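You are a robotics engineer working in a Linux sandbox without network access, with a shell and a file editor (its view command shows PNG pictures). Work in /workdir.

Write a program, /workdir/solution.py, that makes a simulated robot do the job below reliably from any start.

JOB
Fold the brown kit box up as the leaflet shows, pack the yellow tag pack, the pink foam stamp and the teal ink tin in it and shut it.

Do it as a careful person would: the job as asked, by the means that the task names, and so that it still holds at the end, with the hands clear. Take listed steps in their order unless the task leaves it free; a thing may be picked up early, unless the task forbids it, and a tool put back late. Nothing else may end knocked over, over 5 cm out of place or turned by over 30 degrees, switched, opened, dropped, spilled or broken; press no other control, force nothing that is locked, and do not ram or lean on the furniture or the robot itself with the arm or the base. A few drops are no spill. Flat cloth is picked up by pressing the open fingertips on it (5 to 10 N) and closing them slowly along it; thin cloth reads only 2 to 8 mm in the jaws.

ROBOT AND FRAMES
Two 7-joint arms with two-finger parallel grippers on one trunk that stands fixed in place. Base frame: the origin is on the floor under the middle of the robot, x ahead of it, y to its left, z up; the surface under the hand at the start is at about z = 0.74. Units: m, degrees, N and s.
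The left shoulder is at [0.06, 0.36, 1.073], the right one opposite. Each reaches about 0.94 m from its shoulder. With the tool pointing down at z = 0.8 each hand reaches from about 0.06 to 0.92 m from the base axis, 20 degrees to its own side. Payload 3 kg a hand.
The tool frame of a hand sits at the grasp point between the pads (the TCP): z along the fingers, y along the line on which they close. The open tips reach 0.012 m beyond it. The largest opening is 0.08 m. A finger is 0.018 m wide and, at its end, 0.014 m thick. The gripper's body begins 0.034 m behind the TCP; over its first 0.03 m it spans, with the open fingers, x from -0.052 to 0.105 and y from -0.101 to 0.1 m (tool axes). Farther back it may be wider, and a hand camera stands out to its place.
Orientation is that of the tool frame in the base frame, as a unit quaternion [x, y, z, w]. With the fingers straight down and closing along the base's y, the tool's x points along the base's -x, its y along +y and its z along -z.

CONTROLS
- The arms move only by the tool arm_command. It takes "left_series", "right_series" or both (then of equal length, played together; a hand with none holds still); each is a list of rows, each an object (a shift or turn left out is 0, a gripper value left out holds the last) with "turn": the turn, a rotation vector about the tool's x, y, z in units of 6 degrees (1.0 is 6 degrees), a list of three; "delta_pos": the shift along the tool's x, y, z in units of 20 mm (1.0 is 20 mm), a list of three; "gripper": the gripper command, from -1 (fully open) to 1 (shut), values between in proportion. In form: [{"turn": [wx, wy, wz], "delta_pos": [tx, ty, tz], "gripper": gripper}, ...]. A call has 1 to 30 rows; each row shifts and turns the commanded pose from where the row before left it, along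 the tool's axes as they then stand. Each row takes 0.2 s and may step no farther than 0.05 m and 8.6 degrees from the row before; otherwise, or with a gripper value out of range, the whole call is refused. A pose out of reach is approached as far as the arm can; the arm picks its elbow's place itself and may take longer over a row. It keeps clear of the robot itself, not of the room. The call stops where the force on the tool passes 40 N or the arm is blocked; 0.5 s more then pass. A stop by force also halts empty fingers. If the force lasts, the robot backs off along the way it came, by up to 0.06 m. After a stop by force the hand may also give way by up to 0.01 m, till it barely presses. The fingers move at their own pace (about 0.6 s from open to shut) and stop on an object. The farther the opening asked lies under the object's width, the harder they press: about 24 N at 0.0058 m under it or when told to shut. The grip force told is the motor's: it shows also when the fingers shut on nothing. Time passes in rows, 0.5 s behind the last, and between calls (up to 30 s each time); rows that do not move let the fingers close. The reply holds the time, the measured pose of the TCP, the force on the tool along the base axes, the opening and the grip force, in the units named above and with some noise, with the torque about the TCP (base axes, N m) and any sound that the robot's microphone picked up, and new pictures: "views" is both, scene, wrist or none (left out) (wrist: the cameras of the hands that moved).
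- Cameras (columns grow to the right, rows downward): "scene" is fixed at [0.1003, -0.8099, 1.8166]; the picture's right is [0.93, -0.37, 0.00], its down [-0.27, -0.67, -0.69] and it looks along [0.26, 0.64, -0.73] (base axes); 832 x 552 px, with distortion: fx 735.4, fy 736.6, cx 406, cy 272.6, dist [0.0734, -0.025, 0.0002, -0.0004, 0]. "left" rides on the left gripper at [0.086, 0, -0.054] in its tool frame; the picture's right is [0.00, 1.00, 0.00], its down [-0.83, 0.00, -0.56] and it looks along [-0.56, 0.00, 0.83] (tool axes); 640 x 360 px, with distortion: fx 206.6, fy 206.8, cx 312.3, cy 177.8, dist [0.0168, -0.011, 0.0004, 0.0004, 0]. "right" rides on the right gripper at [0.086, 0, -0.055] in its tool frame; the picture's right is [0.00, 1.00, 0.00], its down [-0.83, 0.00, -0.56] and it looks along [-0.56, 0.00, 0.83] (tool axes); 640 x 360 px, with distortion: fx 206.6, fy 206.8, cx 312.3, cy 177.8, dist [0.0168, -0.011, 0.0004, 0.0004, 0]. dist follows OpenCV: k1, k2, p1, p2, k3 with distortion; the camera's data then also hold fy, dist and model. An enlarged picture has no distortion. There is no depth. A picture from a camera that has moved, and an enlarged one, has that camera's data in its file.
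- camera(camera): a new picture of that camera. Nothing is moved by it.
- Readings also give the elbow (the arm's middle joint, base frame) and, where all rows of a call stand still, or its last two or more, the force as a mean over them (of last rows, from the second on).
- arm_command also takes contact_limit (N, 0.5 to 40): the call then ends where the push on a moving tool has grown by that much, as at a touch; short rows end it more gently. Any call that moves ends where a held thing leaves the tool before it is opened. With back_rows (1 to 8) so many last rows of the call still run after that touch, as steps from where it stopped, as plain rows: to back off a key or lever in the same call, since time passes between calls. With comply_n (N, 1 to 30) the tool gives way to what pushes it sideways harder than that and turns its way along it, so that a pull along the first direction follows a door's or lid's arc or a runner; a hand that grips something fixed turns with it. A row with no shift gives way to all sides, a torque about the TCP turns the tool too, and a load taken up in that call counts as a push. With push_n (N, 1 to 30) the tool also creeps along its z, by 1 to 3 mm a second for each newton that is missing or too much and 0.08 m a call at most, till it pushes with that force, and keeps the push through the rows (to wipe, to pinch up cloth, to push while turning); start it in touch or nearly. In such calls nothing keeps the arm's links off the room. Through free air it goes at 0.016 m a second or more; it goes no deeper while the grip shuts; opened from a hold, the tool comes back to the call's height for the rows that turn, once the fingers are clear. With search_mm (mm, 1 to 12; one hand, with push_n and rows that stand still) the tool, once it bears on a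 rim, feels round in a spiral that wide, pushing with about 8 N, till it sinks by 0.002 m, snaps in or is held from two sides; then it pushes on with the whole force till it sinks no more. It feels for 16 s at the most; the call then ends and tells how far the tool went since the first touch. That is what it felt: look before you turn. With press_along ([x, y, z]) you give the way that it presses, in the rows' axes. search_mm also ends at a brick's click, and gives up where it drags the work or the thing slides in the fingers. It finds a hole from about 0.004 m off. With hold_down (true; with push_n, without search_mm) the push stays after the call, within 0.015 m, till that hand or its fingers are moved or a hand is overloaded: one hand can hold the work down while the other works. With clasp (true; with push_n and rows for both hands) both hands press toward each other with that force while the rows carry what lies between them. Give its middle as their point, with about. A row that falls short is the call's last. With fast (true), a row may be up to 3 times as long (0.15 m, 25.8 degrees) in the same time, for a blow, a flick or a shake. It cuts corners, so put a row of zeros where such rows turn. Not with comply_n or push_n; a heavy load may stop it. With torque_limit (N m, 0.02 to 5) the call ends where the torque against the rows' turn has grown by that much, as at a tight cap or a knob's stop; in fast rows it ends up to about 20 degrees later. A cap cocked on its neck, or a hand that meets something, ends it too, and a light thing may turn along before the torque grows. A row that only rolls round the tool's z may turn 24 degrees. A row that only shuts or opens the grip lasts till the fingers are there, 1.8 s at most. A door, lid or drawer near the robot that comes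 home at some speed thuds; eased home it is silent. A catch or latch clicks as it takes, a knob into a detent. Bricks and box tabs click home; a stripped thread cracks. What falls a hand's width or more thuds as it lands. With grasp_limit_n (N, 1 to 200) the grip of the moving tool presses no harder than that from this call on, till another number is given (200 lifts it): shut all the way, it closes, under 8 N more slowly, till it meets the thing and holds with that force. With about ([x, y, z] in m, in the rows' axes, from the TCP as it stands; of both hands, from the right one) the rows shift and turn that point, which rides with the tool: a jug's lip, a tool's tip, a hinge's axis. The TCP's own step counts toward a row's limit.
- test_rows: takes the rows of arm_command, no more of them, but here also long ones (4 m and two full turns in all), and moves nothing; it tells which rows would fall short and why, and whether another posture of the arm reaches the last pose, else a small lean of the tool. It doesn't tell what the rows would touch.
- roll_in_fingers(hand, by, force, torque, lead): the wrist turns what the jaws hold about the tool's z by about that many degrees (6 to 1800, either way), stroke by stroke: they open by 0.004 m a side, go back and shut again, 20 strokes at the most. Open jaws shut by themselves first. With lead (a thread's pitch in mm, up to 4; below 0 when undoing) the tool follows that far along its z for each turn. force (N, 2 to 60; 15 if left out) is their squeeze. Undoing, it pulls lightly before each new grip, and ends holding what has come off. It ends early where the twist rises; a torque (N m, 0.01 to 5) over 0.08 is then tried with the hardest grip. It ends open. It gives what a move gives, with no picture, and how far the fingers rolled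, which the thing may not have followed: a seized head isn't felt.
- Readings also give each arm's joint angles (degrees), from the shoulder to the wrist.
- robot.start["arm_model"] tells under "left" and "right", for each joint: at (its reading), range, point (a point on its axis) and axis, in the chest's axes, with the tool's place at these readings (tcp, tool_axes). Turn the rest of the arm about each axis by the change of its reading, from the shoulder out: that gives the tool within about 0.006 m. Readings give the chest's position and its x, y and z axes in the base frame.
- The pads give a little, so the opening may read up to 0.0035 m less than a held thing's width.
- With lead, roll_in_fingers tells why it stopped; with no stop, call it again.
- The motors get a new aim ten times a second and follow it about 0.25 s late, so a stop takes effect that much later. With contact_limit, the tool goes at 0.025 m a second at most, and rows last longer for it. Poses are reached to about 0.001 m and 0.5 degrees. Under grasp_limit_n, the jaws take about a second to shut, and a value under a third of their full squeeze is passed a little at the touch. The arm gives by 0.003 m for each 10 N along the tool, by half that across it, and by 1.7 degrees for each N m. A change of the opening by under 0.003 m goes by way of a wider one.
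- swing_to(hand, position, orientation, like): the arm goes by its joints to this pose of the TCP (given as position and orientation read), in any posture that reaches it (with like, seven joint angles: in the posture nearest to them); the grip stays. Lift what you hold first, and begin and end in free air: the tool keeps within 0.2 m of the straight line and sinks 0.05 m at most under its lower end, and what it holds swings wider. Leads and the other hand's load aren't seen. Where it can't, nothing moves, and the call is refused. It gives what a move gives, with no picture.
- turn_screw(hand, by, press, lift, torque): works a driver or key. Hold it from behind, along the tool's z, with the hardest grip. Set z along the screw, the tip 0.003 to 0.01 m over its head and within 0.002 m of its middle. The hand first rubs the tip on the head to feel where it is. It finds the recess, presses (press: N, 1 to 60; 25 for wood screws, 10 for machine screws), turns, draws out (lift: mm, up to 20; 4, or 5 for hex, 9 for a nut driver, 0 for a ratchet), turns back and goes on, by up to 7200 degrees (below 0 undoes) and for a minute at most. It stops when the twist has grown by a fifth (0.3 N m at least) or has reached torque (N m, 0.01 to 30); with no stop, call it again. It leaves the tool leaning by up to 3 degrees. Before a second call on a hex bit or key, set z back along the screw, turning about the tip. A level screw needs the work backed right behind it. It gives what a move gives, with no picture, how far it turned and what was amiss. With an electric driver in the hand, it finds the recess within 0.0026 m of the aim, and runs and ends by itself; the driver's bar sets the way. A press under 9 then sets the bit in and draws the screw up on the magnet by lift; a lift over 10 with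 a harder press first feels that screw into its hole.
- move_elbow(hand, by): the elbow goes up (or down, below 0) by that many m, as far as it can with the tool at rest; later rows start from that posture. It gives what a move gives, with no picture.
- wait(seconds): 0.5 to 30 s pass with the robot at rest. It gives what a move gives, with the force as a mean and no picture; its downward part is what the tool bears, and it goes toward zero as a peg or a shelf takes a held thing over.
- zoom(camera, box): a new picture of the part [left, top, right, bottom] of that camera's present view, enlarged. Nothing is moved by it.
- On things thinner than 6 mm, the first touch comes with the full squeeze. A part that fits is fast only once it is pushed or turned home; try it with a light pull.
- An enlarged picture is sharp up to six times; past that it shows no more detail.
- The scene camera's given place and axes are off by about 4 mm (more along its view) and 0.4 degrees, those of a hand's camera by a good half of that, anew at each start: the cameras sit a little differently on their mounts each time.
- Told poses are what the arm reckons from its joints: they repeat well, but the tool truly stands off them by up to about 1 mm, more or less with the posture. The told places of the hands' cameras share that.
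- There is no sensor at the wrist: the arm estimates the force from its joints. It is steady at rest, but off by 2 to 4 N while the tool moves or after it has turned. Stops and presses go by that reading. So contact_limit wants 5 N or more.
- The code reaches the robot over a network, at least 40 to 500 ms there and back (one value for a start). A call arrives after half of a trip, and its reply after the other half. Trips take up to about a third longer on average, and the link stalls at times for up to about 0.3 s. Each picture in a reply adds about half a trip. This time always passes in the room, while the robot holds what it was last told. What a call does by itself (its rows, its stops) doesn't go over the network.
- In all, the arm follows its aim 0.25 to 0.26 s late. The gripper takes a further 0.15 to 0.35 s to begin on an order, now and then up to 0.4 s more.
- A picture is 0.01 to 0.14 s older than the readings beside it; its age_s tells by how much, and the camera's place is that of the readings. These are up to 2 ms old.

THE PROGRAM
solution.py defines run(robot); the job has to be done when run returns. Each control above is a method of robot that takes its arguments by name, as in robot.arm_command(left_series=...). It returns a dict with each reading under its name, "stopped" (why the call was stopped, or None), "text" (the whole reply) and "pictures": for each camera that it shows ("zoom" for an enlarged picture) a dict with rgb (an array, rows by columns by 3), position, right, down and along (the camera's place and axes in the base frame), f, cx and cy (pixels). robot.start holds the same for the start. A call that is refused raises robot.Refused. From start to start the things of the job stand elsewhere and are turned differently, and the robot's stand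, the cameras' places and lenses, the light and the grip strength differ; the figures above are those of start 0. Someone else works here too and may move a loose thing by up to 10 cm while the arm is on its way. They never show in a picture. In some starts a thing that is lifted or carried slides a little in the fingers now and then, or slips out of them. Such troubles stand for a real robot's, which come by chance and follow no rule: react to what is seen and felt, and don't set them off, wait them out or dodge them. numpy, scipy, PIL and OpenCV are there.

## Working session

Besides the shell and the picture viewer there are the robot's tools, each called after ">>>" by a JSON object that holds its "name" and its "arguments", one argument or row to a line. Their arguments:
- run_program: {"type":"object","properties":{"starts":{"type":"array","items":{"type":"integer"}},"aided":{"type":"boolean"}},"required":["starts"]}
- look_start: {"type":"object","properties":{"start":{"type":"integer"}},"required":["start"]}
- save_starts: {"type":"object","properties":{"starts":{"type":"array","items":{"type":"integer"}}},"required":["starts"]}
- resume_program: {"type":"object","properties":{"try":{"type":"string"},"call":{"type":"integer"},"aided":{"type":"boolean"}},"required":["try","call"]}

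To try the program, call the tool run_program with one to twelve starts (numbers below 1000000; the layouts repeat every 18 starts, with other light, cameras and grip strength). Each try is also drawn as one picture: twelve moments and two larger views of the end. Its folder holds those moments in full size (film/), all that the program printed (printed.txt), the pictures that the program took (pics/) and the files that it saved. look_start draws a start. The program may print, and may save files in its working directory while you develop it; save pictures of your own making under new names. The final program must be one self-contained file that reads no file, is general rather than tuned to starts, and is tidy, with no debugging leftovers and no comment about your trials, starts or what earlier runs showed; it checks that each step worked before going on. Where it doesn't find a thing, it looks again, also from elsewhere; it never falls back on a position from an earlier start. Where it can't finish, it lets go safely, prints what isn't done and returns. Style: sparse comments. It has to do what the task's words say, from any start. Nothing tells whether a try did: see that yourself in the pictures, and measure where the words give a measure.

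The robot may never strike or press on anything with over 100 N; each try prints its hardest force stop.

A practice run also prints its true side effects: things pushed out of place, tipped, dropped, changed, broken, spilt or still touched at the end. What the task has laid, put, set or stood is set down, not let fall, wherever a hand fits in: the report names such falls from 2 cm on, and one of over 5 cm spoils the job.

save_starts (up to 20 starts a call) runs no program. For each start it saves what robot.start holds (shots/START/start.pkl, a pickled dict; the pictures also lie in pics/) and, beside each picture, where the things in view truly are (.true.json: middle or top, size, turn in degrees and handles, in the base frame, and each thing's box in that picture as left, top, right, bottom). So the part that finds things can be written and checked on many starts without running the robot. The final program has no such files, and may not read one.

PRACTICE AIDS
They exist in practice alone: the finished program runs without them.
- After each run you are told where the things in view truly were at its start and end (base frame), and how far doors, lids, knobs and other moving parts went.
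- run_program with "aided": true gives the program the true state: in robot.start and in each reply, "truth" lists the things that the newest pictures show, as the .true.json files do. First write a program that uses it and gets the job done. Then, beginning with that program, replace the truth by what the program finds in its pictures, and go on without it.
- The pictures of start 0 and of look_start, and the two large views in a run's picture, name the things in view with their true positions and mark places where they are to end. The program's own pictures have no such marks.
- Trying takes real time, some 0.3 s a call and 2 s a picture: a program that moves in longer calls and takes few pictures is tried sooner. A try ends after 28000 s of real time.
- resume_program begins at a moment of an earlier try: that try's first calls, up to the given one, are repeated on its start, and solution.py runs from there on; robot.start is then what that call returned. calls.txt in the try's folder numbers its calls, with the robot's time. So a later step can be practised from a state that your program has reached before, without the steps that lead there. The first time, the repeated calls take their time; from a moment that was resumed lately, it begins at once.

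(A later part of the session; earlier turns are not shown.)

```bash
cd /workdir/dev; cat c_steps.py
```

```text
# ---------------------------------------------------------------- folding

def fingertip(hand, side, point, lean, roll, outer=False, back=0.0, twist=0):
    """The open hand with the low edge of its +X (side 1) or -X finger on a point."""
    spot = (HALF_FINGER, SIDE[hand] * side * (OPEN / 2 + FINGER * outer), -back)
    return touch(point, outward(hand, lean, roll, twist), OPEN, spot)


def behind_wall(hand, side, hinge, length, y, angle, roll, lean, inset=0.002, below=0.008):
    """The outer finger's pad behind a side wall or wing that stands at this angle."""
    s, c = sincos(angle)
    r, back = (length - inset, below) if angle + roll <= 90 else (length - 0.011, 0)
    return fingertip(hand, side, (side * (hinge + r * c + HALF * s), y, HALF + r * s - HALF * c), lean, side * roll, back=back)


def scoop(pad):
    """The way of a pad that presses on an overhanging edge and lifts it to 45 degrees."""
    return [pad(angle, roll, inset=inset, below=below) for angle, roll, below, inset in
            ((0, 8, .003, .005), (5, 15, .004, .005), (10, 20, .005, .004), (20, 20, .007, .003), (30, 20, .008, .002), (45, 20, .008, .002))]


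def pinch(hand, side, y, z=0.03, width=None, lean=12, out=0.0):
    return touch((side * (SIDE_X + out), y, z), outward(hand, lean), width)


def ear_pose(hand, side, angle, gap=0.0, out=0.0):
    """Shut fingers behind an ear of the hand's own end."""
    s, c = sincos(angle)
    along, normal = np.array([-side * s, SIDE[hand] * c]), np.array([side * c, SIDE[hand] * s])
    clear = FINGER * abs(normal[0]) + HALF_FINGER * abs(normal[1]) + HALF + gap
    x, y = np.array([side * (SIDE_X + out), SIDE[hand] * EAR_Y]) + 0.045 * along + clear * normal
    return touch((x, y, 0.028), outward(hand, 15 if hand == "left" else 20), 0.0)


def fork(x, y, z, roll, width, spot):
    """The left hand closing along Y."""
    return touch((x, y, z), rot(EX, -roll) @ facing(180), width, spot)


def behind_end(x, hinge_y, length, angle, gap=0.0, deep=0.009, inset=0.011, lean=25):
    """The shut right hand behind a panel that points to -Y when it lies flat."""
    s, c = sincos(angle)
    r, back = (length + gap, deep) if angle + lean <= 90 else (length - inset, 0)
    return touch((x, hinge_y - r * c - HALF * s, HALF + r * s - HALF * c), outward("right", lean), 0.0, (-HALF_FINGER, 0, -back))


def on_lid(lid, x, r, depth, wall=90):
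    """The point r along the lid from its hinge and `depth` toward its inside."""
    s, c = sincos(lid + wall - 90)
    hinge = np.array([x, BACK_Y - WALL * sincos(wall)[1], HALF + WALL * sincos(wall)[0]])
    return hinge + r * np.array([0, s, c]) + depth * np.array([0, c, -s])


def on_wing(angle):
    s, c = sincos(angle)
    return WING_X + 0.027 * c + HALF * s, 0.027 * s - HALF * c


def vee(lid, wing, r=0.114, wall=90, roll=None, x=None):
    """The open right hand: one fingertip on the lid, the other on the far wing."""
    wing_x, depth = on_wing(wing)
    s, c = sincos(lid + wall - 90)
    inward = np.array([0, c, -s])
    roll = np.degrees(np.arcsin((depth + 0.0027) / OPEN)) if roll is None else roll
    R = facing(-90, np.clip(82 - lid, 18, 48)) @ rot(EX, -roll)
    off = HALF + HALF_FINGER * abs(inward @ R[:, 0]) + FINGER * max(0, inward @ R[:, 1])
    return touch(on_lid(lid, wing_x - OPEN * sincos(roll)[1] if x is None else x, r, -off, wall), R, OPEN, (0, OPEN / 2, 0))


def poke(lid, wing, out=0.0):
    """The shut left hand with a corner of its tips on the near wing."""
    R = facing(170, 23)
    x, depth = on_wing(wing)
    corner = max(((a, b, 0) for a in (-HALF_FINGER, HALF_FINGER) for b in (-FINGER, FINGER)), key=lambda spot: R[0] @ spot)
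    return touch(on_lid(lid, -x - out, 0.122, depth), R, 0.0, corner)


def on_flap(lid, flap):
    """The shut left hand on the flap's outside, no lower than just over the front wall."""
    s, c = sincos(flap - 90)
    root, point = on_lid(lid, -0.035, LID + HALF, 0), on_lid(lid, -0.035, LID + HALF - 0.038 * s, 0.038 * c)
    point = root + (point - root) * min(1, (root[2] - 0.0675) / (root[2] - point[2]))
    return touch(point, outward("left", 27), 0.0, (-HALF_FINGER, 0, 0))


class Folder:
    """The leaflet's steps. Each starts with the hands above the box and leaves them free."""

    def __init__(self, rig, eyes):
        self.rig, self.eyes, self.go = rig, eyes, rig.go

    def farness(self):
        return np.clip((self.rig.origin[0] - 0.46) / 0.18, 0, 1)

    def hold_side(self, hand, side, y, lean):
        """Pinch a side wall and press the box on the board by it."""
        def at(z, width, out=0.0):
            return {hand: pinch(hand, side, y, z, width, lean, out)}
        self.go(**at(0.09, 0.05, 0.006))
        self.rig.settle(hand)
        self.go(**at(0.03, 0.05, 0.006))
        self.go(hold=3, **at(0.03, 0.0))
        self.go(step=0.004, **at(0.026, None))
        log(self.rig, "held %s" % self.rig.width(hand), "Ls Rs")  #D
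        if not 0.0012 < self.rig.width(hand) < 0.006:
            raise Hitch("the side wall is not between the fingers")

    def let_go(self, hand, width=0.03):
        self.rig.release(hand, width)
        self.go(**{hand: above(self.rig.aimed(hand), 0.07)})

    def shove(self, distance):
        """Push the flat blank toward the robot, away from the leaflet and out over the board's edge."""
        R = facing(180, 11)

        def both(dx, z):
            return {"left": touch((FRONT_HALF + dx, 0.156, z), R, 0.0, (HALF_FINGER, 0, 0)),
                    "right": touch((WING_X + WING + dx, -0.254, z), R, 0.0, (HALF_FINGER, 0, 0))}
        self.go(**both(0.007, 0.1))
        self.rig.settle("left")
        self.go(**both(0.007, 0.008))
        self.go(step=0.002, hold=1, **both(0.007, 0.0005))
        self.go(step=0.008, **both(-distance, 0.0005))
        log(self.rig, "pushed", "")  #D
        self.go(**both(0.007 - distance, 0.1))
        self.rig.origin = self.rig.origin - distance * self.rig.axes[:, 0]

    def far_side(self):
        """Pressing the overhanging edge tips the far edge up for the other hand."""
        far = self.farness()
        lean, roll = 8 + 8 * far, 20 - 6 * far

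        def pad(angle, roll, **where):
            return behind_wall("left", 1, SIDE_X, SIDE_LENGTH, 0.04, angle, roll, 15 + 10 * far, **where)
        press = fingertip("right", -1, (-0.138, -0.04, -0.007), lean, -6.2, outer=True)
        ready = pad(14, roll - 5, inset=-0.010, below=0.009)
        self.go(left=[above(ready, 0.06), above(ready, 0.008)], right=[above(press, 0.06), above(press, 0.016)])
        self.go(left=ready, right=press, step=0.002, hold=1)
        log(self.rig, "seesaw", "Ls Rs")  #D
        self.go(left=pad(14, roll - 5, inset=0.003, below=0.009), step=0.003)
        self.go(right=fingertip("right", 1, (-0.044, -0.04, -0.007), lean, 2), step=0.002, turn=1.5, hold=1)
        log(self.rig, "hold", "Ls Rs")  #D
        self.go(left=[pad(a, roll, inset=0.003) for a in arc(14, 45)], step=0.004, turn=3)
        self.go(left=[pad(a, np.interp(a, (45, 100), (roll, 20))) for a in arc(45, 156)], step=0.01)
        log(self.rig, "top", "Ls Rs")  #D
        self.rig.wait(5)
        self.go(left=[pad(a, 20) for a in arc(156, 80, 12)], step=0.02)

    def near_side(self):
        def pad(angle, roll, **where):
            return behind_wall("right", -1, SIDE_X, SIDE_LENGTH, -0.06, angle, roll, 8 + 8 * self.farness(), **where)
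        pin = fingertip("left", -1, (0.022, 0.058, -0.012), 18, -12, outer=True, twist=-10)
        ready = pad(0, 8, inset=-0.008, below=0.003)
        self.go(left=[above(pin, 0.08), above(pin, 0.015)], right=[above(ready, 0.06), above(ready, 0.008)])
        self.go(left=pin, right=ready, step=0.002, hold=1)
        log(self.rig, "pin", "Ls Rs")  #D
        self.go(right=scoop(pad), step=0.003, turn=3)
        log(self.rig, "45", "Ls Rs")  #D
        self.go(right=[pad(a, 20) for a in arc(45, 156)], step=0.01)
        log(self.rig, "top", "Ls Rs")  #D
        self.rig.wait(5)
        self.go(right=[pad(a, 20) for a in arc(156, 80, 12)], step=0.02)

    def ear(self, hand, side, top, out=0.0):
        """Bend an ear well past square, so that it springs back to square."""
        ready = ear_pose(hand, side, -35, gap=0.005)
        self.go(**{hand: [above(ready, 0.06), ready]})
        self.go(step=0.012, **{hand: [ear_pose(hand, side, a, out=out * max(0, a - 90) / (top - 90)) for a in arc(-35, top, 10)]})
        log(self.rig, "top", "Lfe Rfe" if hand == "left" else "Lbe Rbe")  #D
        self.rig.wait(4)
        back = [ear_pose(hand, side, a) for a in arc(top, 70, 15)]
        self.go(step=0.02, **{hand: back + [above(back[-1], 0.06)]})

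    def front_ears(self):
        self.hold_side("right", 1, -0.04, 12)
        if self.eyes.angle["near front ear"] < 70:
            self.ear("left", -1, 145, out=0.005)
        if self.eyes.angle["far front ear"] < 70:
            self.ear("left", 1, 145)
        self.let_go("right")

    def front_wall(self):
        """Raise the front wall, roll its top and the inner wall over the ears and click the tabs home."""
        angle = self.eyes.angle

        def astride(y, z, roll, width=0.044):
            return fork(-0.05, y, z, roll, width, (0, 0.022, 0))
        self.hold_side("right", 1, -0.04, 12)
        if angle["wall top"] + angle["inner wall"] < 60:
            self.roll_over(angle["front wall"] + (angle["wall top"] + angle["inner wall"]) / 2)
        else:
            self.right_curl(angle["front wall"])
        log(self.rig, "over", "Lfe Rfe Fw Wt Iw")  #D
        self.go(left=[astride(*at) for at in ((.0865, .046, 18), (.0855, .040, 15), (.085, .034, 12), (.085, .028, 8),
                                             (.085, .022, 4), (.085, .016, 0), (.1, .014, 0))], step=0.003, turn=3)
        log(self.rig, "down", "Lfe Rfe Fw Wt Iw")  #D
        self.latch()
        self.rig.release("left", 0.024)
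        self.go(left=[fork(-0.05, 0.078, 0.07, 0, None, (0, 0, 0)), fork(-0.04, 0.14, 0.09, 0, None, (0, 0, 0))])
        self.let_go("right")

    def roll_over(self, start):
        """Stand the straight strip of front wall and inner wall up and bend it over the ears."""
        def behind(x, angle, gap=0.0):
            s, c = sincos(angle)
            r, back = (FRONT_CHAIN + gap, 0.013) if angle <= 68 else (FRONT_CHAIN - 0.013, 0)
            return fork(x, FRONT_Y + r * c + HALF * s, HALF + r * s - HALF * c, 22, 0.0, (0, -FINGER, -back))

        def under(gap):
            return fork(0.06, 0.199 + gap, 0.046, 22, 0.0, (0, -FINGER, -0.013))

        def over(angle):
            s, c = sincos(angle)
            r = 0.05 - 0.006 * angle / 62
            return fork(-0.05, FRONT_Y - r * s + HALF * c, HALF + WALL + r * c + HALF * s, 20, 0.044, (0, -0.022 - FINGER, 0))
        self.go(left=above(under(0.018), 0.08))
        self.rig.settle("left")
        if start < 25:
            self.go(left=under(0.016), right=pinch("right", 1, -0.04, 0.068, lean=19), step=0.01)
            log(self.rig, "lifted", "Fw Wt Iw")  #D
            self.go(left=under(-0.002), step=0.004)
            self.go(left=behind(0.06, 23, -0.002), right=pinch("right", 1, -0.04, 0.026), step=0.004, hold=1, contact_limit=28)
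            log(self.rig, "lowered", "Fw Wt Iw")  #D
        else:
            self.go(left=[under(0.016), behind(0.06, 23, -0.002)], step=0.02)
        self.go(left=[behind(0.06, a) for a in arc(23, 70, 5)], step=0.01)
        self.go(left=[behind(-0.05, a) for a in (70, *arc(70, 90, 5))], step=0.02)
        self.go(left=over(0), hold=3)
        self.go(left=[over(a) for a in arc(0, 62, 6)] + [fork(-0.05, 0.0875, 0.054, 20, 0.044, (0, 0.022, 0))], step=0.008)

    def right_curl(self, start):
        """Stand up a front wall whose inner wall is already bent over."""
        def behind(angle, gap=0.0, width=OPEN):
            s, c = sincos(angle)
            r = WALL + 0.002 + gap
            return fork(-0.05, FRONT_Y + r * c + 0.003 * s, HALF + r * s, 20, width, (0, width / 2, -0.009))
        start = min(start, 65)
        self.go(left=[above(behind(start, 0.015), 0.06), behind(start, 0.015)])
        self.go(left=[behind(a) for a in (start, *arc(start, 90))], step=0.006)
        self.go(left=[behind(90, width=width) for width in arc(OPEN, 0.044, 0.004)], hold=2)

    def latch(self):
        """Squeeze the two walls together and press on their top; rocking lifts the tabs on their way over the base."""
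        rig = self.rig

        def squeeze(roll, z=0.0135, width=0.0):
            return fork(-0.05, 0.0782, z, roll, width, (0, 0, 0))
        for _ in range(3):
            self.go(left=squeeze(-2), hold=5, grasp_limit_n=200)
            log(rig, "squeeze %s %s" % (rig.width("left"), rig.heard), "Fw Wt Iw")  #D
            if rig.width("left") < 0.005:
                raise Hitch("the front wall is not between the fingers")
            for _ in range(5):
                if rig.width("left") > 0.0105:
                    self.go(left=[squeeze(6)] * 3 + [squeeze(-1)], turn=2, hold=1)
                    log(rig, "rock %s %s" % (rig.width("left"), rig.heard), "Fw Wt Iw")  #D
            self.go(left=squeeze(0), hold=3, grasp_limit_n=7)
            self.go(left=squeeze(0, 0.001), step=0.002, hold=4)
            log(rig, "palm %s %s" % (rig.width("left"), rig.heard), "Fw Wt Iw")  #D
            self.go(left=squeeze(0, 0.008), hold=3, grasp_limit_n=200)
            log(rig, "firm %s %s" % (rig.width("left"), rig.heard), "Fw Wt Iw")  #D
            if rig.heard.count("click") >= 2:
                return
            self.go(left=squeeze(0, width=0.02), hold=3)

    def back_ears(self):
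        self.hold_side("left", 1, 0.05, 15)
        if self.eyes.angle["near back ear"] < 75:
            self.ear("right", -1, 158)
        if self.eyes.angle["far back ear"] < 75:
            self.ear("right", 1, 160)
        self.let_go("left")

    def carry(self, hand, side, origin, yaw):
        """Slide the box to a place on the board by a side wall."""
        self.hold_side(hand, side, *((0.05, 15) if hand == "left" else (-0.04, 12)))
        held = self.rig.measured(hand)
        self.go(**{hand: above(held, 0.001)})
        self.rig.origin, self.rig.axes = origin, rot(EZ, yaw)
        self.go(step=0.015, turn=2, **{hand: [above(held, 0.001), held]})
        self.let_go(hand)

    def far_wing(self):
        roll = 20 - 4 * self.farness()

        def pad(angle, roll, **where):
            return behind_wall("right", 1, WING_X, WING, -0.26, angle, roll, 18, **where)

        def press(z, roll):
            return fingertip("left", -1, (-0.130, -0.198, z), 6, roll, outer=True, twist=30)
        ready = pad(16, roll - 5, inset=-0.010, below=0.009)
        self.go(left=above(press(-0.008, -6.2), 0.11), right=above(ready, 0.08))
        for hand in HANDS:
            self.rig.settle(hand)
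        self.go(left=above(press(-0.008, -6.2), 0.016), right=above(ready, 0.008))
        self.go(left=press(-0.008, -6.2), right=ready, step=0.002, hold=1)
        log(self.rig, "seesaw", "Lid Lw Rw")  #D
        self.go(right=pad(16, roll - 5, inset=0.003, below=0.009), step=0.003)
        self.go(left=press(-0.004, 2), step=0.002, turn=1.5, hold=1)
        log(self.rig, "hold", "Lid Lw Rw")  #D
        self.go(right=[pad(a, roll, inset=0.003) for a in arc(16, 45)], step=0.004, turn=3)
        self.go(right=[pad(a, roll) for a in arc(45, 102)], step=0.01)
        log(self.rig, "top", "Lid Lw Rw")  #D
        self.rig.wait(4)
        self.go(right=[pad(a, roll) for a in arc(102, 48, 12)], step=0.02)

    def pin_lid(self):
        pin = fingertip("right", -1, (0.0, -0.283, -0.007), 22, -8, outer=True, twist=-15)
        self.go(right=above(pin, 0.07))
        self.rig.settle("right")
        self.go(right=above(pin, 0.015))
        self.go(right=pin, step=0.002, hold=1)
        self.rig.bear("right", 26)
        log(self.rig, "pin", "Lid Lw Rw")  #D

    def near_wing(self):
        def pad(angle, roll, lean=2, **where):
            return behind_wall("left", -1, WING_X, WING, -0.192, angle, roll, lean, **where)
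        ready = pad(0, 8, inset=-0.008, below=0.003)
        self.pin_lid()
        self.go(left=[above(ready, 0.10), above(ready, 0.008)])
        self.go(left=[ready] + scoop(pad), step=0.003, turn=3)
        log(self.rig, "45", "Lid Lw Rw")  #D
        self.go(left=[pad(a, 20, 10) for a in arc(45, 106)], step=0.01)
        log(self.rig, "top", "Lid Lw Rw")  #D
        self.rig.wait(4)
        self.go(left=[pad(a, 20, 7) for a in arc(106, 48, 12)], step=0.02)

    def start_flap(self):
        """Lift the lid by its near wing to get under the flap."""
        def on_near_wing(z, width, roll=0):
            return touch((-WING_X, -0.2, z), outward("left", 7, roll), width)

        def behind(angle, gap=0.0):
            return behind_end(-0.052, FLAP_Y, FLAP, angle, gap)
        self.pin_lid()
        self.go(left=[on_near_wing(0.10, 0.07), on_near_wing(0.007, 0.07)])
        self.go(left=on_near_wing(0.007, 0.0), hold=3)
        log(self.rig, "pinched %s" % self.rig.width("left"), "Lid Rw Fl")  #D
        pin = self.rig.aimed("right")
        self.rig.ease("right")
        self.go(right=[above(pin, 0.02), moved(pin, 0, -0.05, 0.03, width=0.0), above(behind(20, 0.02), 0.01)])
        self.go(left=on_near_wing(0.03, None), right=behind(20, 0.02), step=0.006)
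        self.go(right=behind(20, 0.002), step=0.004)
        log(self.rig, "under", "Lid Rw Fl")  #D
        self.go(left=on_near_wing(-0.003, None, 3), right=behind(20, -0.005), step=0.003, hold=1)
        log(self.rig, "lowered", "Lid Rw Fl")  #D
        self.go(right=[behind(a, np.interp(a, (20, 45, 65), (-0.005, -0.002, 0))) for a in arc(20, 88, 5)], step=0.005)
        self.go(right=[behind(a) for a in arc(88, 66, 10)] + [behind(40, 0.012)], step=0.01)
        self.let_go("left", 0.06)

    def crease_flap(self):
        """Upright fingers that slide down the flap bend it over without lifting the lid."""
        def behind(angle, gap=0.0):
            return behind_end(-0.052, FLAP_Y, FLAP, angle, gap, np.interp(angle, (42, 85), (0.006, 0.014)), 0.014, lean=0)
        self.hold_side("left", -1, 0.05, 15)
        self.go(right=[above(behind(35, 0.014), 0.06), behind(35, 0.014)])
        self.go(right=[behind(a) for a in arc(35, 160)], step=0.008)
        log(self.rig, "top", "Lid Fl")  #D
        self.rig.wait(4)
        self.go(right=[behind(a) for a in arc(150, 75, 12)] + [behind(50, 0.015)], step=0.02)
        self.let_go("left")

    def back_wall(self):
        """Tip the box to get under the lid's end, then raise the lid and with it the back wall."""
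        def behind(angle, gap=-0.001):
            return behind_end(-0.083, BACK_Y, WALL + LID + HALF, angle, gap, 0.013, 0.013)

        def bend(lid, wall=90):
            return touch(on_lid(lid, -0.083, 0.141, -HALF, wall), outward("right", 25), 0.0, (-HALF_FINGER, 0, 0))
        self.hold_side("left", -1, 0.05, 15)
        self.go(right=[above(behind(6.5, 0.035), 0.08), above(behind(6.5, 0.035), 0.02), behind(6.5, 0.018)])
        self.go(left=pinch("left", -1, 0.05, 0.05, lean=21), step=0.006, turn=2)
        self.go(right=behind(6.5, 0.002), step=0.004)
        log(self.rig, "under", "Bw Lid")  #D
        self.go(left=pinch("left", -1, 0.05, 0.024, lean=15), right=behind(7), step=0.003, turn=1.5, hold=1, contact_limit=28)
        log(self.rig, "lowered", "Bw Lid")  #D
        self.go(right=[behind(a) for a in arc(7, 90, 4)] + [bend(a) for a in arc(0, 27, 5)], step=0.015)
        log(self.rig, "top", "Bw Lid Lbe Rbe")  #D
        self.rig.wait(4)
        self.go(right=[bend(np.interp(a, (50, 90), (8, 27)), a) for a in arc(90, 30, 8)], step=0.03)
        self.let_go("left")

    def shut(self):
        """Squeeze the wings inward while the lid comes down, tuck the flap in and press the lid home."""
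        rig = self.rig

        def on_front(z):
            return touch((-0.05, 0.083, z), outward("left", 18), 0.0, (HALF_FINGER, 0, 0))

        def raising(wall):
            return vee(np.interp(wall, (50, 90), (8, 20)), 35, np.interp(wall, (60, 90), (0.122, 0.114)), wall)

        def pressing(lid, r=0.105):
            return vee(lid, 90, r, roll=-5, x=0.02)

        def squeezing(stations):
            return {"left": [poke(*at) for at in stations], "right": [vee(*at) for at in stations]}
        self.go(left=[on_front(0.08), on_front(0.064)], right=[moved(raising(25), 0, -0.02, 0.1), raising(25)], hold=1)
        self.go(left=on_front(0.046), step=0.003)
        stage(rig, "shut1", Bw=90, Lid=30)  #D
        self.go(right=[raising(a) for a in arc(25, 90, 8)] + [vee(a, 35) for a in (26, 32, 37)], step=0.025)
        log(rig, "up", "Bw Lid Lw Rw")  #D
        rig.wait(3)
        self.go(right=[vee(a, 35) for a in (32, 27)], step=0.012)
        self.go(left=on_front(0.062), step=0.003)
        self.go(left=[on_front(0.066), touch((-0.14, 0.06, 0.10), rot(EZ, 160) @ rot(EY, 12) @ rot(EZ, -160) @ facing(140), 0.0),
                      poke(27, 35, 0.02), poke(27, 35)])
        stage(rig, "shut2", Lw=105, Rw=105)  #D
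        self.go(**squeezing([(27, wing) for wing in arc(35, 113, 8)]))
        log(rig, "squeezed", "Bw Lid Lw Rw")  #D
        stage(rig, "shut3", Lid=45)  #D
        self.go(step=0.01, **squeezing([(lid, 113) for lid in arc(27, 58, 2)]))
        log(rig, "58", "Bw Lid Lw Rw")  #D
        stage(rig, "rel", Lid=58, Lw=90, Rw=90)  #D
        way = squeezing([(58, wing) for wing in arc(113, 65, 10)])
        self.go(left=way["left"] + [poke(58, 65, 0.02)], right=way["right"] + [pressing(58, 0.114)])
        log(rig, "rel", "Bw Lid Lw Rw")  #D
        stage(rig, "ramp")  #D
        rig.settle("right")
        self.go(left=[touch((-0.135, 0.06, 0.10), facing(130, 6), 0.0), touch((-0.10, 0.115, 0.09), facing(95, 12), 0.0),
                      moved(on_flap(66, 90), dy=0.03)], right=[pressing(58, 0.114), pressing(62, 0.11), pressing(66)])
        self.eyes.follow(self.eyes.look("left"), {**SHUT, "lid": 66})
        log(rig, "followed " + pose_error(self.eyes), "Bw Lid Lw Rw Fl")  #D
        stage(rig, "tuck", Lid=66, Fl=104)  #D
        self.go(left=moved(on_flap(66, 90), dy=0.008), right=pressing(66))
        self.go(left=on_flap(66, 108), step=0.004)
        log(rig, "tuck", "Lid Lw Rw Fl")  #D
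        self.go(left=[on_flap(a, 108) for a in arc(66, 77, 1.5)], right=[pressing(a + 1) for a in arc(66, 77, 1.5)], step=0.01)
        log(rig, "77", "Lid Lw Rw Fl")  #D
        tucked = rig.aimed("left")
        self.go(left=[moved(tucked, dy=0.02), moved(tucked, dy=0.06, dz=0.04)])
        stage(rig, "home", Lid=85)  #D
        self.go(right=[pressing(a) for a in arc(79, 93, 2)], step=0.01, hold=15)
        log(rig, "home", "Bw Lid Lw Rw Fl")  #D
        self.go(right=above(rig.aimed("right"), 0.02), step=0.004)
```

```bash
cd /workdir/dev; cat d_pack.py e_job.py
```

```text
# ---------------------------------------------------------------- packing

Item = namedtuple("Item", "colour half corner height symmetry slot")
ITEMS = {"yellow tag pack": Item("yellow", (0.024, 0.0425), 0, 0.018, 180, (0.034, -0.003)),
         "pink foam stamp": Item("pink", (0.0225, 0.0225), 0, 0.020, 90, (-0.034, -0.032)),
         "teal ink tin": Item("teal", (0.024, 0.024), 0.024, 0.021, 10, (-0.034, 0.026))}
Prism = namedtuple("Prism", "centre yaw half top corner")


def grid(xs, ys, z):
    return [(x, y, z) for x in xs for y in ys]


def underside(width):
    """Points on the hand's lower faces, in tool axes from the middle of its tips."""
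    points = grid((-.02, .02), np.linspace(-.101, .101, 11), -.046) + grid((-.052, -.036), (-.016, .016), -.050)
    points += grid((.085, .1, .113), (-.022, .022), -.058)
    for side in (1, -1):
        for out, z in ((0, 0), (FINGER, 0), (FINGER, -.018), (.02, -.033)):
            points += grid((-HALF_FINGER, 0, HALF_FINGER), (side * (width / 2 + out),), z)
    return np.array(points)


def outline_distance(points, half, corner):
    """Signed distance from a rectangle with round corners."""
    q = np.abs(points) - half + corner
    return np.linalg.norm(np.maximum(q, 0), axis=-1) + np.minimum(q.max(-1), 0) - corner


def clearance(points, prism):
    flat = outline_distance(((points - prism.centre) @ rot(EZ, prism.yaw))[:, :2], prism.half, prism.corner)
    rise = points[:, 2] - prism.top
    return (np.hypot(np.maximum(flat, 0), np.maximum(rise, 0)) + np.minimum(np.maximum(flat, rise), 0)).min()


def in_lane(pose):
    """Along the middle of the board the hand can travel and turn clear of the leaflet."""
    return moved(pose, dx=np.clip(pose.tip[0], 0, 0.034) - pose.tip[0])


class Packer:
    """The left hand moves the items."""

    def __init__(self, rig, eyes):
        self.rig, self.eyes, self.go = rig, eyes, rig.go
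        self.set_down = set()

    def prism(self, name):
        centre, yaw = self.eyes.items[name]
        item, rig = ITEMS[name], self.rig
        return Prism(rig.axes.T @ (centre - rig.origin), yaw - heading(rig.axes), item.half, centre[2] - BOARD_Z + item.height, item.corner)

    def inside(self, name):
        return self.eyes.angle["front wall"] > 70 and (abs(self.prism(name).centre[:2]) < (SIDE_X, EAR_Y)).all()

    def solids(self, name):
        """What the hand has to keep clear of: the other items, the leaflet, the box's walls and its lid."""
        rig, (edge, axes) = self.rig, self.eyes.board
        solids = [self.prism(other) for other in self.eyes.items if other != name]
        leaflet = edge + axes @ (self.eyes.leaflet + 0.105, -0.02, 0)
        solids.append(Prism(rig.axes.T @ (leaflet - rig.origin), heading(rig.axes.T @ axes), (0.09, 0.22), 0.3, 0))
        if self.eyes.angle["front wall"] > 70:
            solids += [Prism(side * SIDE_X * EX, 0, (0.002, 0.084), 0.056, 0) for side in (1, -1)]
            solids += [Prism(side * EAR_Y * EY, 0, (0.094, 0.005), 0.056, 0) for side in (1, -1)]
            solids.append(Prism(-0.21 * EY, 0, (0.13, 0.09), 0.2, 0))
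        return solids

    def stretch(self, pose):
        """How much farther the wrist could go from the shoulder."""
        p, R = self.rig.to_base(pose)
        x, y, z = (p - LEFT_SHOULDER) @ R
        return 0.712 - np.hypot(np.hypot(x, y) - 0.088, z - 0.21)

    def plan_grasp(self, name):
        """The grasp that leaves most room, also to the wall beside the table; the hand leans only to reach far."""
        rig, target, solids = self.rig, self.prism(name), self.solids(name)
        wall = max(0.53, self.eyes.items[name][0][1] + 0.11)
        azimuths = (target.yaw + 105 + np.arange(0, 360, ITEMS[name].symmetry)) % 360 - 15
        leans = (0, 8, 15, 22) if self.stretch(touch(target.centre, facing(90))) < 0.01 else (0,)
        options = []
        for azimuth, lean, tilt, play, height in product(azimuths[azimuths < 215], leans, (0, 4, -4, 8, -8), (0.009, 0.005), (0.006, 0.012)):
            pose = touch(target.centre + height * EZ, facing(azimuth, lean) @ rot(EX, tilt), 2 * (target.half[0] + play))
            points = underside(pose.width) @ pose.R.T + pose.tip
            room = min(wall - (points @ rig.axes[1] + rig.origin[1]).max(), points[:, 2].min() - max(target.centre[2], 0) + 0.003,
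                       self.stretch(pose), *(clearance(points, solid) for solid in solids))
            cost = 0.4 * height - 0.5 * play + 3e-4 * abs(tilt) + 0.002 * (lean > 0) + 1e-4 * lean + 1e-5 * abs(azimuth - 100)
            options.append((min(room, 0.006) - cost, room, pose))
        print("plan", name, "room %.0f az %.0f" % ((best := max(options, key=lambda option: option[0]))[1] * 1000, heading(best[2].R)), best[2].tip.round(3), np.degrees(np.arcsin(best[2].R[2, :2])).round())  #D
        return max(options, key=lambda option: option[0])[2]

    def withdraw(self):
        """Up, and to the middle of the board."""
        now = self.rig.aimed("left")
        raised = above(now, max(0, 0.08 - now.tip[2]))
        self.go(left=raised, step=0.02)
        self.go(left=in_lane(raised), step=0.03)

    def travel(self, pose):
        self.withdraw()
        self.go(left=[in_lane(pose), pose], step=0.03)

    def hover(self, pose):
        """Go there with the empty hand, by the joints, so that the elbow stays off the wall."""
        self.withdraw()
        self.go(left=above(self.rig.aimed("left"), max(0, 0.13 - self.rig.aimed("left").tip[2]))._replace(width=pose.width))
        with suppress(Hitch):
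            self.rig.swing("left", above(in_lane(pose), 0.03))
        self.go(left=[in_lane(pose), pose], hold=1)

    def look_again(self, name):
        """How far the item lies from where it was thought to."""
        before = self.prism(name)
        if name not in self.eyes.find_items(self.eyes.look("left")):
            raise Hitch(f"the {name} is no longer there")
        now, turn = self.prism(name), ITEMS[name].symmetry
        print("again", item_error(self.eyes, name), ((now.centre - before.centre) * 1000).round())  #D
        return (now.centre - before.centre)[:2], abs((now.yaw - before.yaw + turn / 2) % turn - turn / 2)

    def holding(self):
        return 0.04 < self.rig.width("left") < 0.053 and self.rig.reply["left_finger_force"] > 5

    def pick(self, name):
        """Look from above and once more just before the grasp, since the item may be moved meanwhile."""
        for _ in range(5):
            self.hover(above(self.plan_grasp(name), 0.1))
            self.rig.settle("left")
            shift, turn = self.look_again(name)
            if np.linalg.norm(shift) > 0.015 or turn > 15:
                continue
            grasp = self.plan_grasp(name)
            self.go(left=[above(grasp, 0.1), above(grasp, 0.056 if self.inside(name) else 0.025)], hold=2)
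            shift, turn = self.look_again(name)
            if np.linalg.norm(shift) < 0.007 and turn < 10:
                break
        else:
            raise Hitch(f"the {name} does not lie still")
        self.set_down.discard(name)
        self.go(left=grasp, step=0.005, contact_limit=12)
        self.go(left=moved(grasp, width=0.0), hold=3)
        if not self.holding():
            raise Hitch(f"the {name} is not in the fingers")
        return grasp

    def put(self, name, place):
        self.travel(above(place, 0.08 - place.tip[2]))
        if not self.holding():
            raise Hitch(f"the {name} has slipped")
        self.go(left=above(place, 0.008), step=0.005, contact_limit=10)
        self.go(left=place, step=0.004)
        print("low", self.rig.force("left").round())  #D
        self.go(left=moved(place, width=2 * ITEMS[name].half[0] + 0.007), hold=3)
        self.go(left=above(place, 0.08), step=0.02)

    def free_spot(self, name, R):
        start = self.prism(name).centre
        others = [self.prism(other) for other in self.eyes.items if other != name]
        shape = np.r_[underside(0.064) @ R.T + 0.006 * EZ, grid((-.024, .024), (-.043, 0, .043), 0)]
        spots = np.array(grid(np.arange(-0.11, 0.08, 0.02), np.arange(0.27, 0.36, 0.02), 0))
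        spots = [spot for spot in spots if (self.rig.origin + self.rig.axes @ spot)[0] > 0.42]
        return max(spots, key=lambda spot: min(0.02, *(clearance(shape + spot, o) for o in others)) - 0.02 * np.linalg.norm(spot - start))

    def move(self, name, slot=None):
        """Set the item down in its slot; without one, or when grasped at a slant, on a free spot. If that fails, put it back."""
        grasp = self.pick(name)._replace(width=None)
        lean = -np.degrees(np.arcsin(grasp.R[2, 0]))
        place = np.r_[slot, 2 * HALF] if slot and lean < 4 else self.free_spot(name, facing(90, lean))
        try:
            self.put(name, touch(place + (grasp.tip[2] - self.prism(name).centre[2] + 0.001) * EZ, facing(90, lean)))
        except Hitch:
            if self.holding():
                self.put(name, grasp)
            raise
        self.set_down.add(name)

    def in_the_way(self, name):
        """Whether the item lies where the blank will be pushed."""
        edge = np.array(grid(np.linspace(-0.18, 0.092, 40), (0.16, 0.18, 0.199), 0))
        return clearance(edge, self.prism(name)) < 0.005

    def packed(self, name):
        return name in self.set_down and np.linalg.norm(self.prism(name).centre[:2] - ITEMS[name].slot) < 0.012


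# ---------------------------------------------------------------- the job

OPENED = {"back wall": 42, "lid": 11}       # where the raised lid comes to rest


class Job:
    def __init__(self, robot):
        self.rig = Rig(robot)
        self.eyes = Eyes(self.rig)
        self.fold, self.packer = Folder(self.rig, self.eyes), Packer(self.rig, self.eyes)
        self.views, self.lid_moved = [], False

    def stand_back(self, **views):
        """Lift the hands clear, take them to their viewing poses and set the elbows."""
        rig = self.rig
        try:
            for hand in views:
                rig.ease(hand)
            if (rig.aimed("left").tip[:2] > (0.04, 0.22)).all():
                self.packer.withdraw()
            rig.go(**{hand: above(rig.aimed(hand), max(0, 0.085 - rig.aimed(hand).tip[2])) for hand in views})
            rig.go(hold=1, **views)
        except Hitch as hitch:
            print(f"on the way to a view: {hitch}")
            for hand, view in views.items():
                with suppress(Hitch):
                    rig.go(**{hand: moved(rig.aimed(hand), dz=max(0.01, 0.1 - rig.aimed(hand).tip[2]), width=OPEN)})
                rig.swing(hand, view)
        for hand in views:
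            rig.settle(hand, clear=True)

    def box_views(self, rise=0.0, nearer=0.0):
        x, up = np.clip(0.53 - self.rig.origin[0], -0.01, 0.07) - nearer, self.lid_moved
        self.stand_back(left=touch((x, 0.11 + rise / 2, 0.16 + rise), outward("left", 3), OPEN),
                        right=touch((x, -0.2 - 0.1 * up - rise / 2, 0.16 + 0.04 * up + rise), outward("right", 3), OPEN))
        return self.eyes.look(*HANDS)

    def survey(self, *outcomes):
        """Find the box and its hinge angles, if need be from higher up."""
        for rise in (0, 0.05, 0.1):
            try:
                self.views = self.box_views(rise)
            except Hitch as hitch:
                print(f"looking at the box: {hitch}")
                continue
            if self.eyes.locate(self.views, outcomes):
                return
        raise Hitch("the box is not to be seen")

    def seek(self, *names):
        """Look for these items from one place after another."""
        rig, missing = self.rig, set(names)
        for x, y, z, lean in ((0.56, 0.33, 0.18, -22), (0.52, 0.2, 0.16, -8), (0.6, 0.38, 0.12, -15), (0.56, 0.05, 0.18, 0)):
            if missing:
                tip = rig.axes.T @ ((x, y, BOARD_Z + z) - rig.origin)
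                self.stand_back(left=touch(np.minimum(tip, (0.07, 1, 1)), outward("left", lean), OPEN))
                missing -= self.eyes.find_items(self.eyes.look("left"))
        if missing:
            raise Hitch("not to be seen: " + ", ".join(missing))

    def check_item(self, name):
        self.survey(*[OPENED] * self.lid_moved)
        if name not in self.eyes.find_items(self.views[:1]):
            self.seek(name)
        print("item", name, item_error(self.eyes, name), (self.packer.prism(name).centre * 1000).round())  #D

    def loosen(self):
        """Let go of whatever the fingers press on, without dragging it."""
        for hand in HANDS:
            if self.rig.reply[hand + "_finger_force"] > 2 and self.rig.width(hand) > 0.001:
                with suppress(Hitch):
                    self.rig.release(hand, min(OPEN, max(0.03, self.rig.width(hand) + 0.01)))

    def attempt(self, name, act, done, look, tries=3):
        """Act and look until it is done; tells whether it is."""
        for _ in range(tries):
            if done():
                break
            stage(self.rig, name)  #D
            try:
                act()
            except Hitch as hitch:
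                print(f"{name}: {hitch}")
                self.loosen()
            stage(self.rig, name + ">", **AFTER.get(name, {}))  #D
            look()
            log(self.rig, "== " + name + " " + pose_error(self.eyes), None)  #D
        return done()

    def crease(self, name, act, station, least, *outcomes, sound=""):
        """A folding step at its station: done when these hinges rest beyond their least angles and its sound was heard."""
        def act_there():
            station()
            stage(self.rig, name)  #D
            act()

        def done():
            return all(self.eyes.angle[hinge] > angle for hinge, angle in least.items()) and sound in self.rig.heard

        def look():
            self.survey(*outcomes)
            if not done():
                self.eyes.locate(self.views + self.box_views(nearer=0.07), outcomes, (0,))
        if not self.attempt(name, act_there, done, look, 5):
            raise Hitch(f"the step '{name}' did not hold")

    def inset(self):
        edge, axes = self.eyes.board
        return (self.rig.origin - edge) @ axes[:, 0]

    def line(self, inset, y):
        """Where the line this far in from the board's near edge has this y."""
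        (x0, y0, _), (s, c) = self.eyes.board[0], sincos(heading(self.eyes.board[1]))
        return x0 + (inset - (y - y0) * s) / c

    def handy_x(self, y, to_leaflet):
        farthest = min(self.line(self.eyes.leaflet - to_leaflet, y + dy) for dy in (-0.2, 0.13))
        return max(min(0.56, farthest), *(self.line(0.1, y + dy) for dy in (-0.08, 0.08)))

    def station(self, hand, side, x, y, yaw, near=0.01):
        """Each group of steps has a place where the arms reach well and keep clear of each other; gives the way to get there."""
        rig, origin = self.rig, np.array([x, y, BOARD_Z])
        return lambda: self.attempt("carry", lambda: self.fold.carry(hand, side, origin, yaw),
                                    lambda: np.linalg.norm(rig.origin - origin) < near and abs(heading(rig.axes) - yaw) < 4, self.survey)

    def begin(self):
        eyes = self.eyes
        views = eyes.look(*HANDS, pictures=self.rig.robot.start["pictures"])
        if not eyes.find_blank(views, 0.2):
            views = self.box_views(0.15)
            if not eyes.find_blank(views, 0.25):
                raise Hitch("the blank is not to be seen")
        closer = self.box_views()
        if not (eyes.find_blank(views + closer, 0) or eyes.find_blank(closer, 0.15)):
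            raise Hitch("the blank is not to be seen")
        log(self.rig, "== begin " + pose_error(eyes), None)  #D
        eyes.find_board(views + closer)
        print("board", ((eyes.board[0] - self.rig.origin) @ self.rig.axes * 1000).round(), round(heading(eyes.board[1]) - heading(self.rig.axes), 1), round(eyes.leaflet, 3), round(eyes.board_end, 3))  #D
        self.home_y, self.home_yaw = self.rig.origin[1], heading(eyes.board[1])
        self.seek(*ITEMS)

    def make_room(self):
        for name in ITEMS:
            if not self.attempt("park", lambda: self.packer.move(name), lambda: not self.packer.in_the_way(name), lambda: self.check_item(name), 5):
                raise Hitch(f"the {name} lies in the way")

    def sides(self):
        def station():
            self.attempt("shove", lambda: self.fold.shove(self.inset() - 0.1), lambda: self.inset() < 0.108, self.survey)
        for end, act in (("far", self.fold.far_side), ("near", self.fold.near_side)):
            self.crease(f"{end} side", act, station, {f"{end} side": 70}, {f"{end} side": 85, f"{end} front ear": -12, f"{end} back ear": -12})

    def tray_station(self):
        y = min(self.home_y, -0.04)
        return self.station("right", 1, self.handy_x(y, 0.212), y, max(self.home_yaw, 0))

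    def front_ears(self):
        ears = ("far front ear", "near front ear")
        self.crease("front ears", self.fold.front_ears, self.tray_station(), dict.fromkeys(ears, 70), dict.fromkeys(ears, 86))

    def front_wall(self):
        self.rig.heard = ""
        self.crease("front wall", self.fold.front_wall, self.tray_station(), {"front wall": 70},
                    LATCHED, {"front wall": 46, "wall top": 54, "inner wall": 58}, sound="click")
        self.eyes.fixed = LATCHED
        self.eyes.locate(self.views)

    def back_ears(self):
        ears = ("far back ear", "near back ear")
        self.crease("back ears", self.fold.back_ears, self.tray_station(), dict.fromkeys(ears, 75), dict.fromkeys(ears, 90))

    def wings_and_flap(self):
        y = min(self.home_y + 0.1, 0.06)
        station = self.station("left", 1, self.line(0.097, y - 0.2), y, min(self.home_yaw, 0))
        self.crease("far wing", self.fold.far_wing, station, {"far wing": 38}, {"far wing": 54})
        self.crease("near wing", self.fold.near_wing, station, {"near wing": 38}, {"near wing": 54})
        station = self.station("left", -1, self.handy_x(y, 0.182), y, 0, 0.025)
        self.crease("flap", self.fold.start_flap, station, {"flap": 22}, {"flap": 41})
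        self.crease("flap crease", self.fold.crease_flap, station, {"flap": 76}, {"flap": 90})

    def lid_station(self, near):
        y = max(self.home_y - 0.14, -0.075)
        return self.station("left", -1, self.handy_x(y, 0.182), y, 3, near)

    def back_wall(self):
        def act():
            self.lid_moved = True
            self.fold.back_wall()
        self.crease("back wall", act, self.lid_station(0.01), {"back wall": 25}, OPENED)

    def pack(self):
        packer = self.packer
        for name in ITEMS:
            self.attempt("pack", lambda: packer.move(name, ITEMS[name].slot), lambda: packer.packed(name), lambda: self.check_item(name), 6)
            if not packer.inside(name):
                raise Hitch(f"the {name} is not in the box")

    def shut(self):
        def act():
            if self.eyes.angle["lid"] > 30:
                raise Hitch("the lid is half shut")
            self.fold.shut()
        self.crease("shut", act, self.lid_station(0.025), {"back wall": 82, "lid": 85, "far wing": 60, "near wing": 60}, SHUT, OPENED, {"back wall": 70, "lid": 40})

    def run(self):
        stages = {"finding the things": self.begin, "making room": self.make_room, "sides up": self.sides, "front ears in": self.front_ears,
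                  "front wall up and latched": self.front_wall, "back ears in": self.back_ears, "wings and flap up": self.wings_and_flap,
                  "back wall up": self.back_wall, "packing": self.pack, "shutting the lid": self.shut}
        for index, work in enumerate(stages.values()):
            try:
                work()
            except Hitch as hitch:
                print(f"Giving up: {hitch}. Not done: {', '.join(list(stages)[index:])}.")
                self.loosen()
                for hand in HANDS:
                    with suppress(Hitch):
                        self.rig.go(**{hand: above(self.rig.aimed(hand), max(0, 0.16 - self.rig.aimed(hand).tip[2]))})
                return
        print("The box is folded, packed and shut.")


def run(robot):
    Job(robot).run()
```

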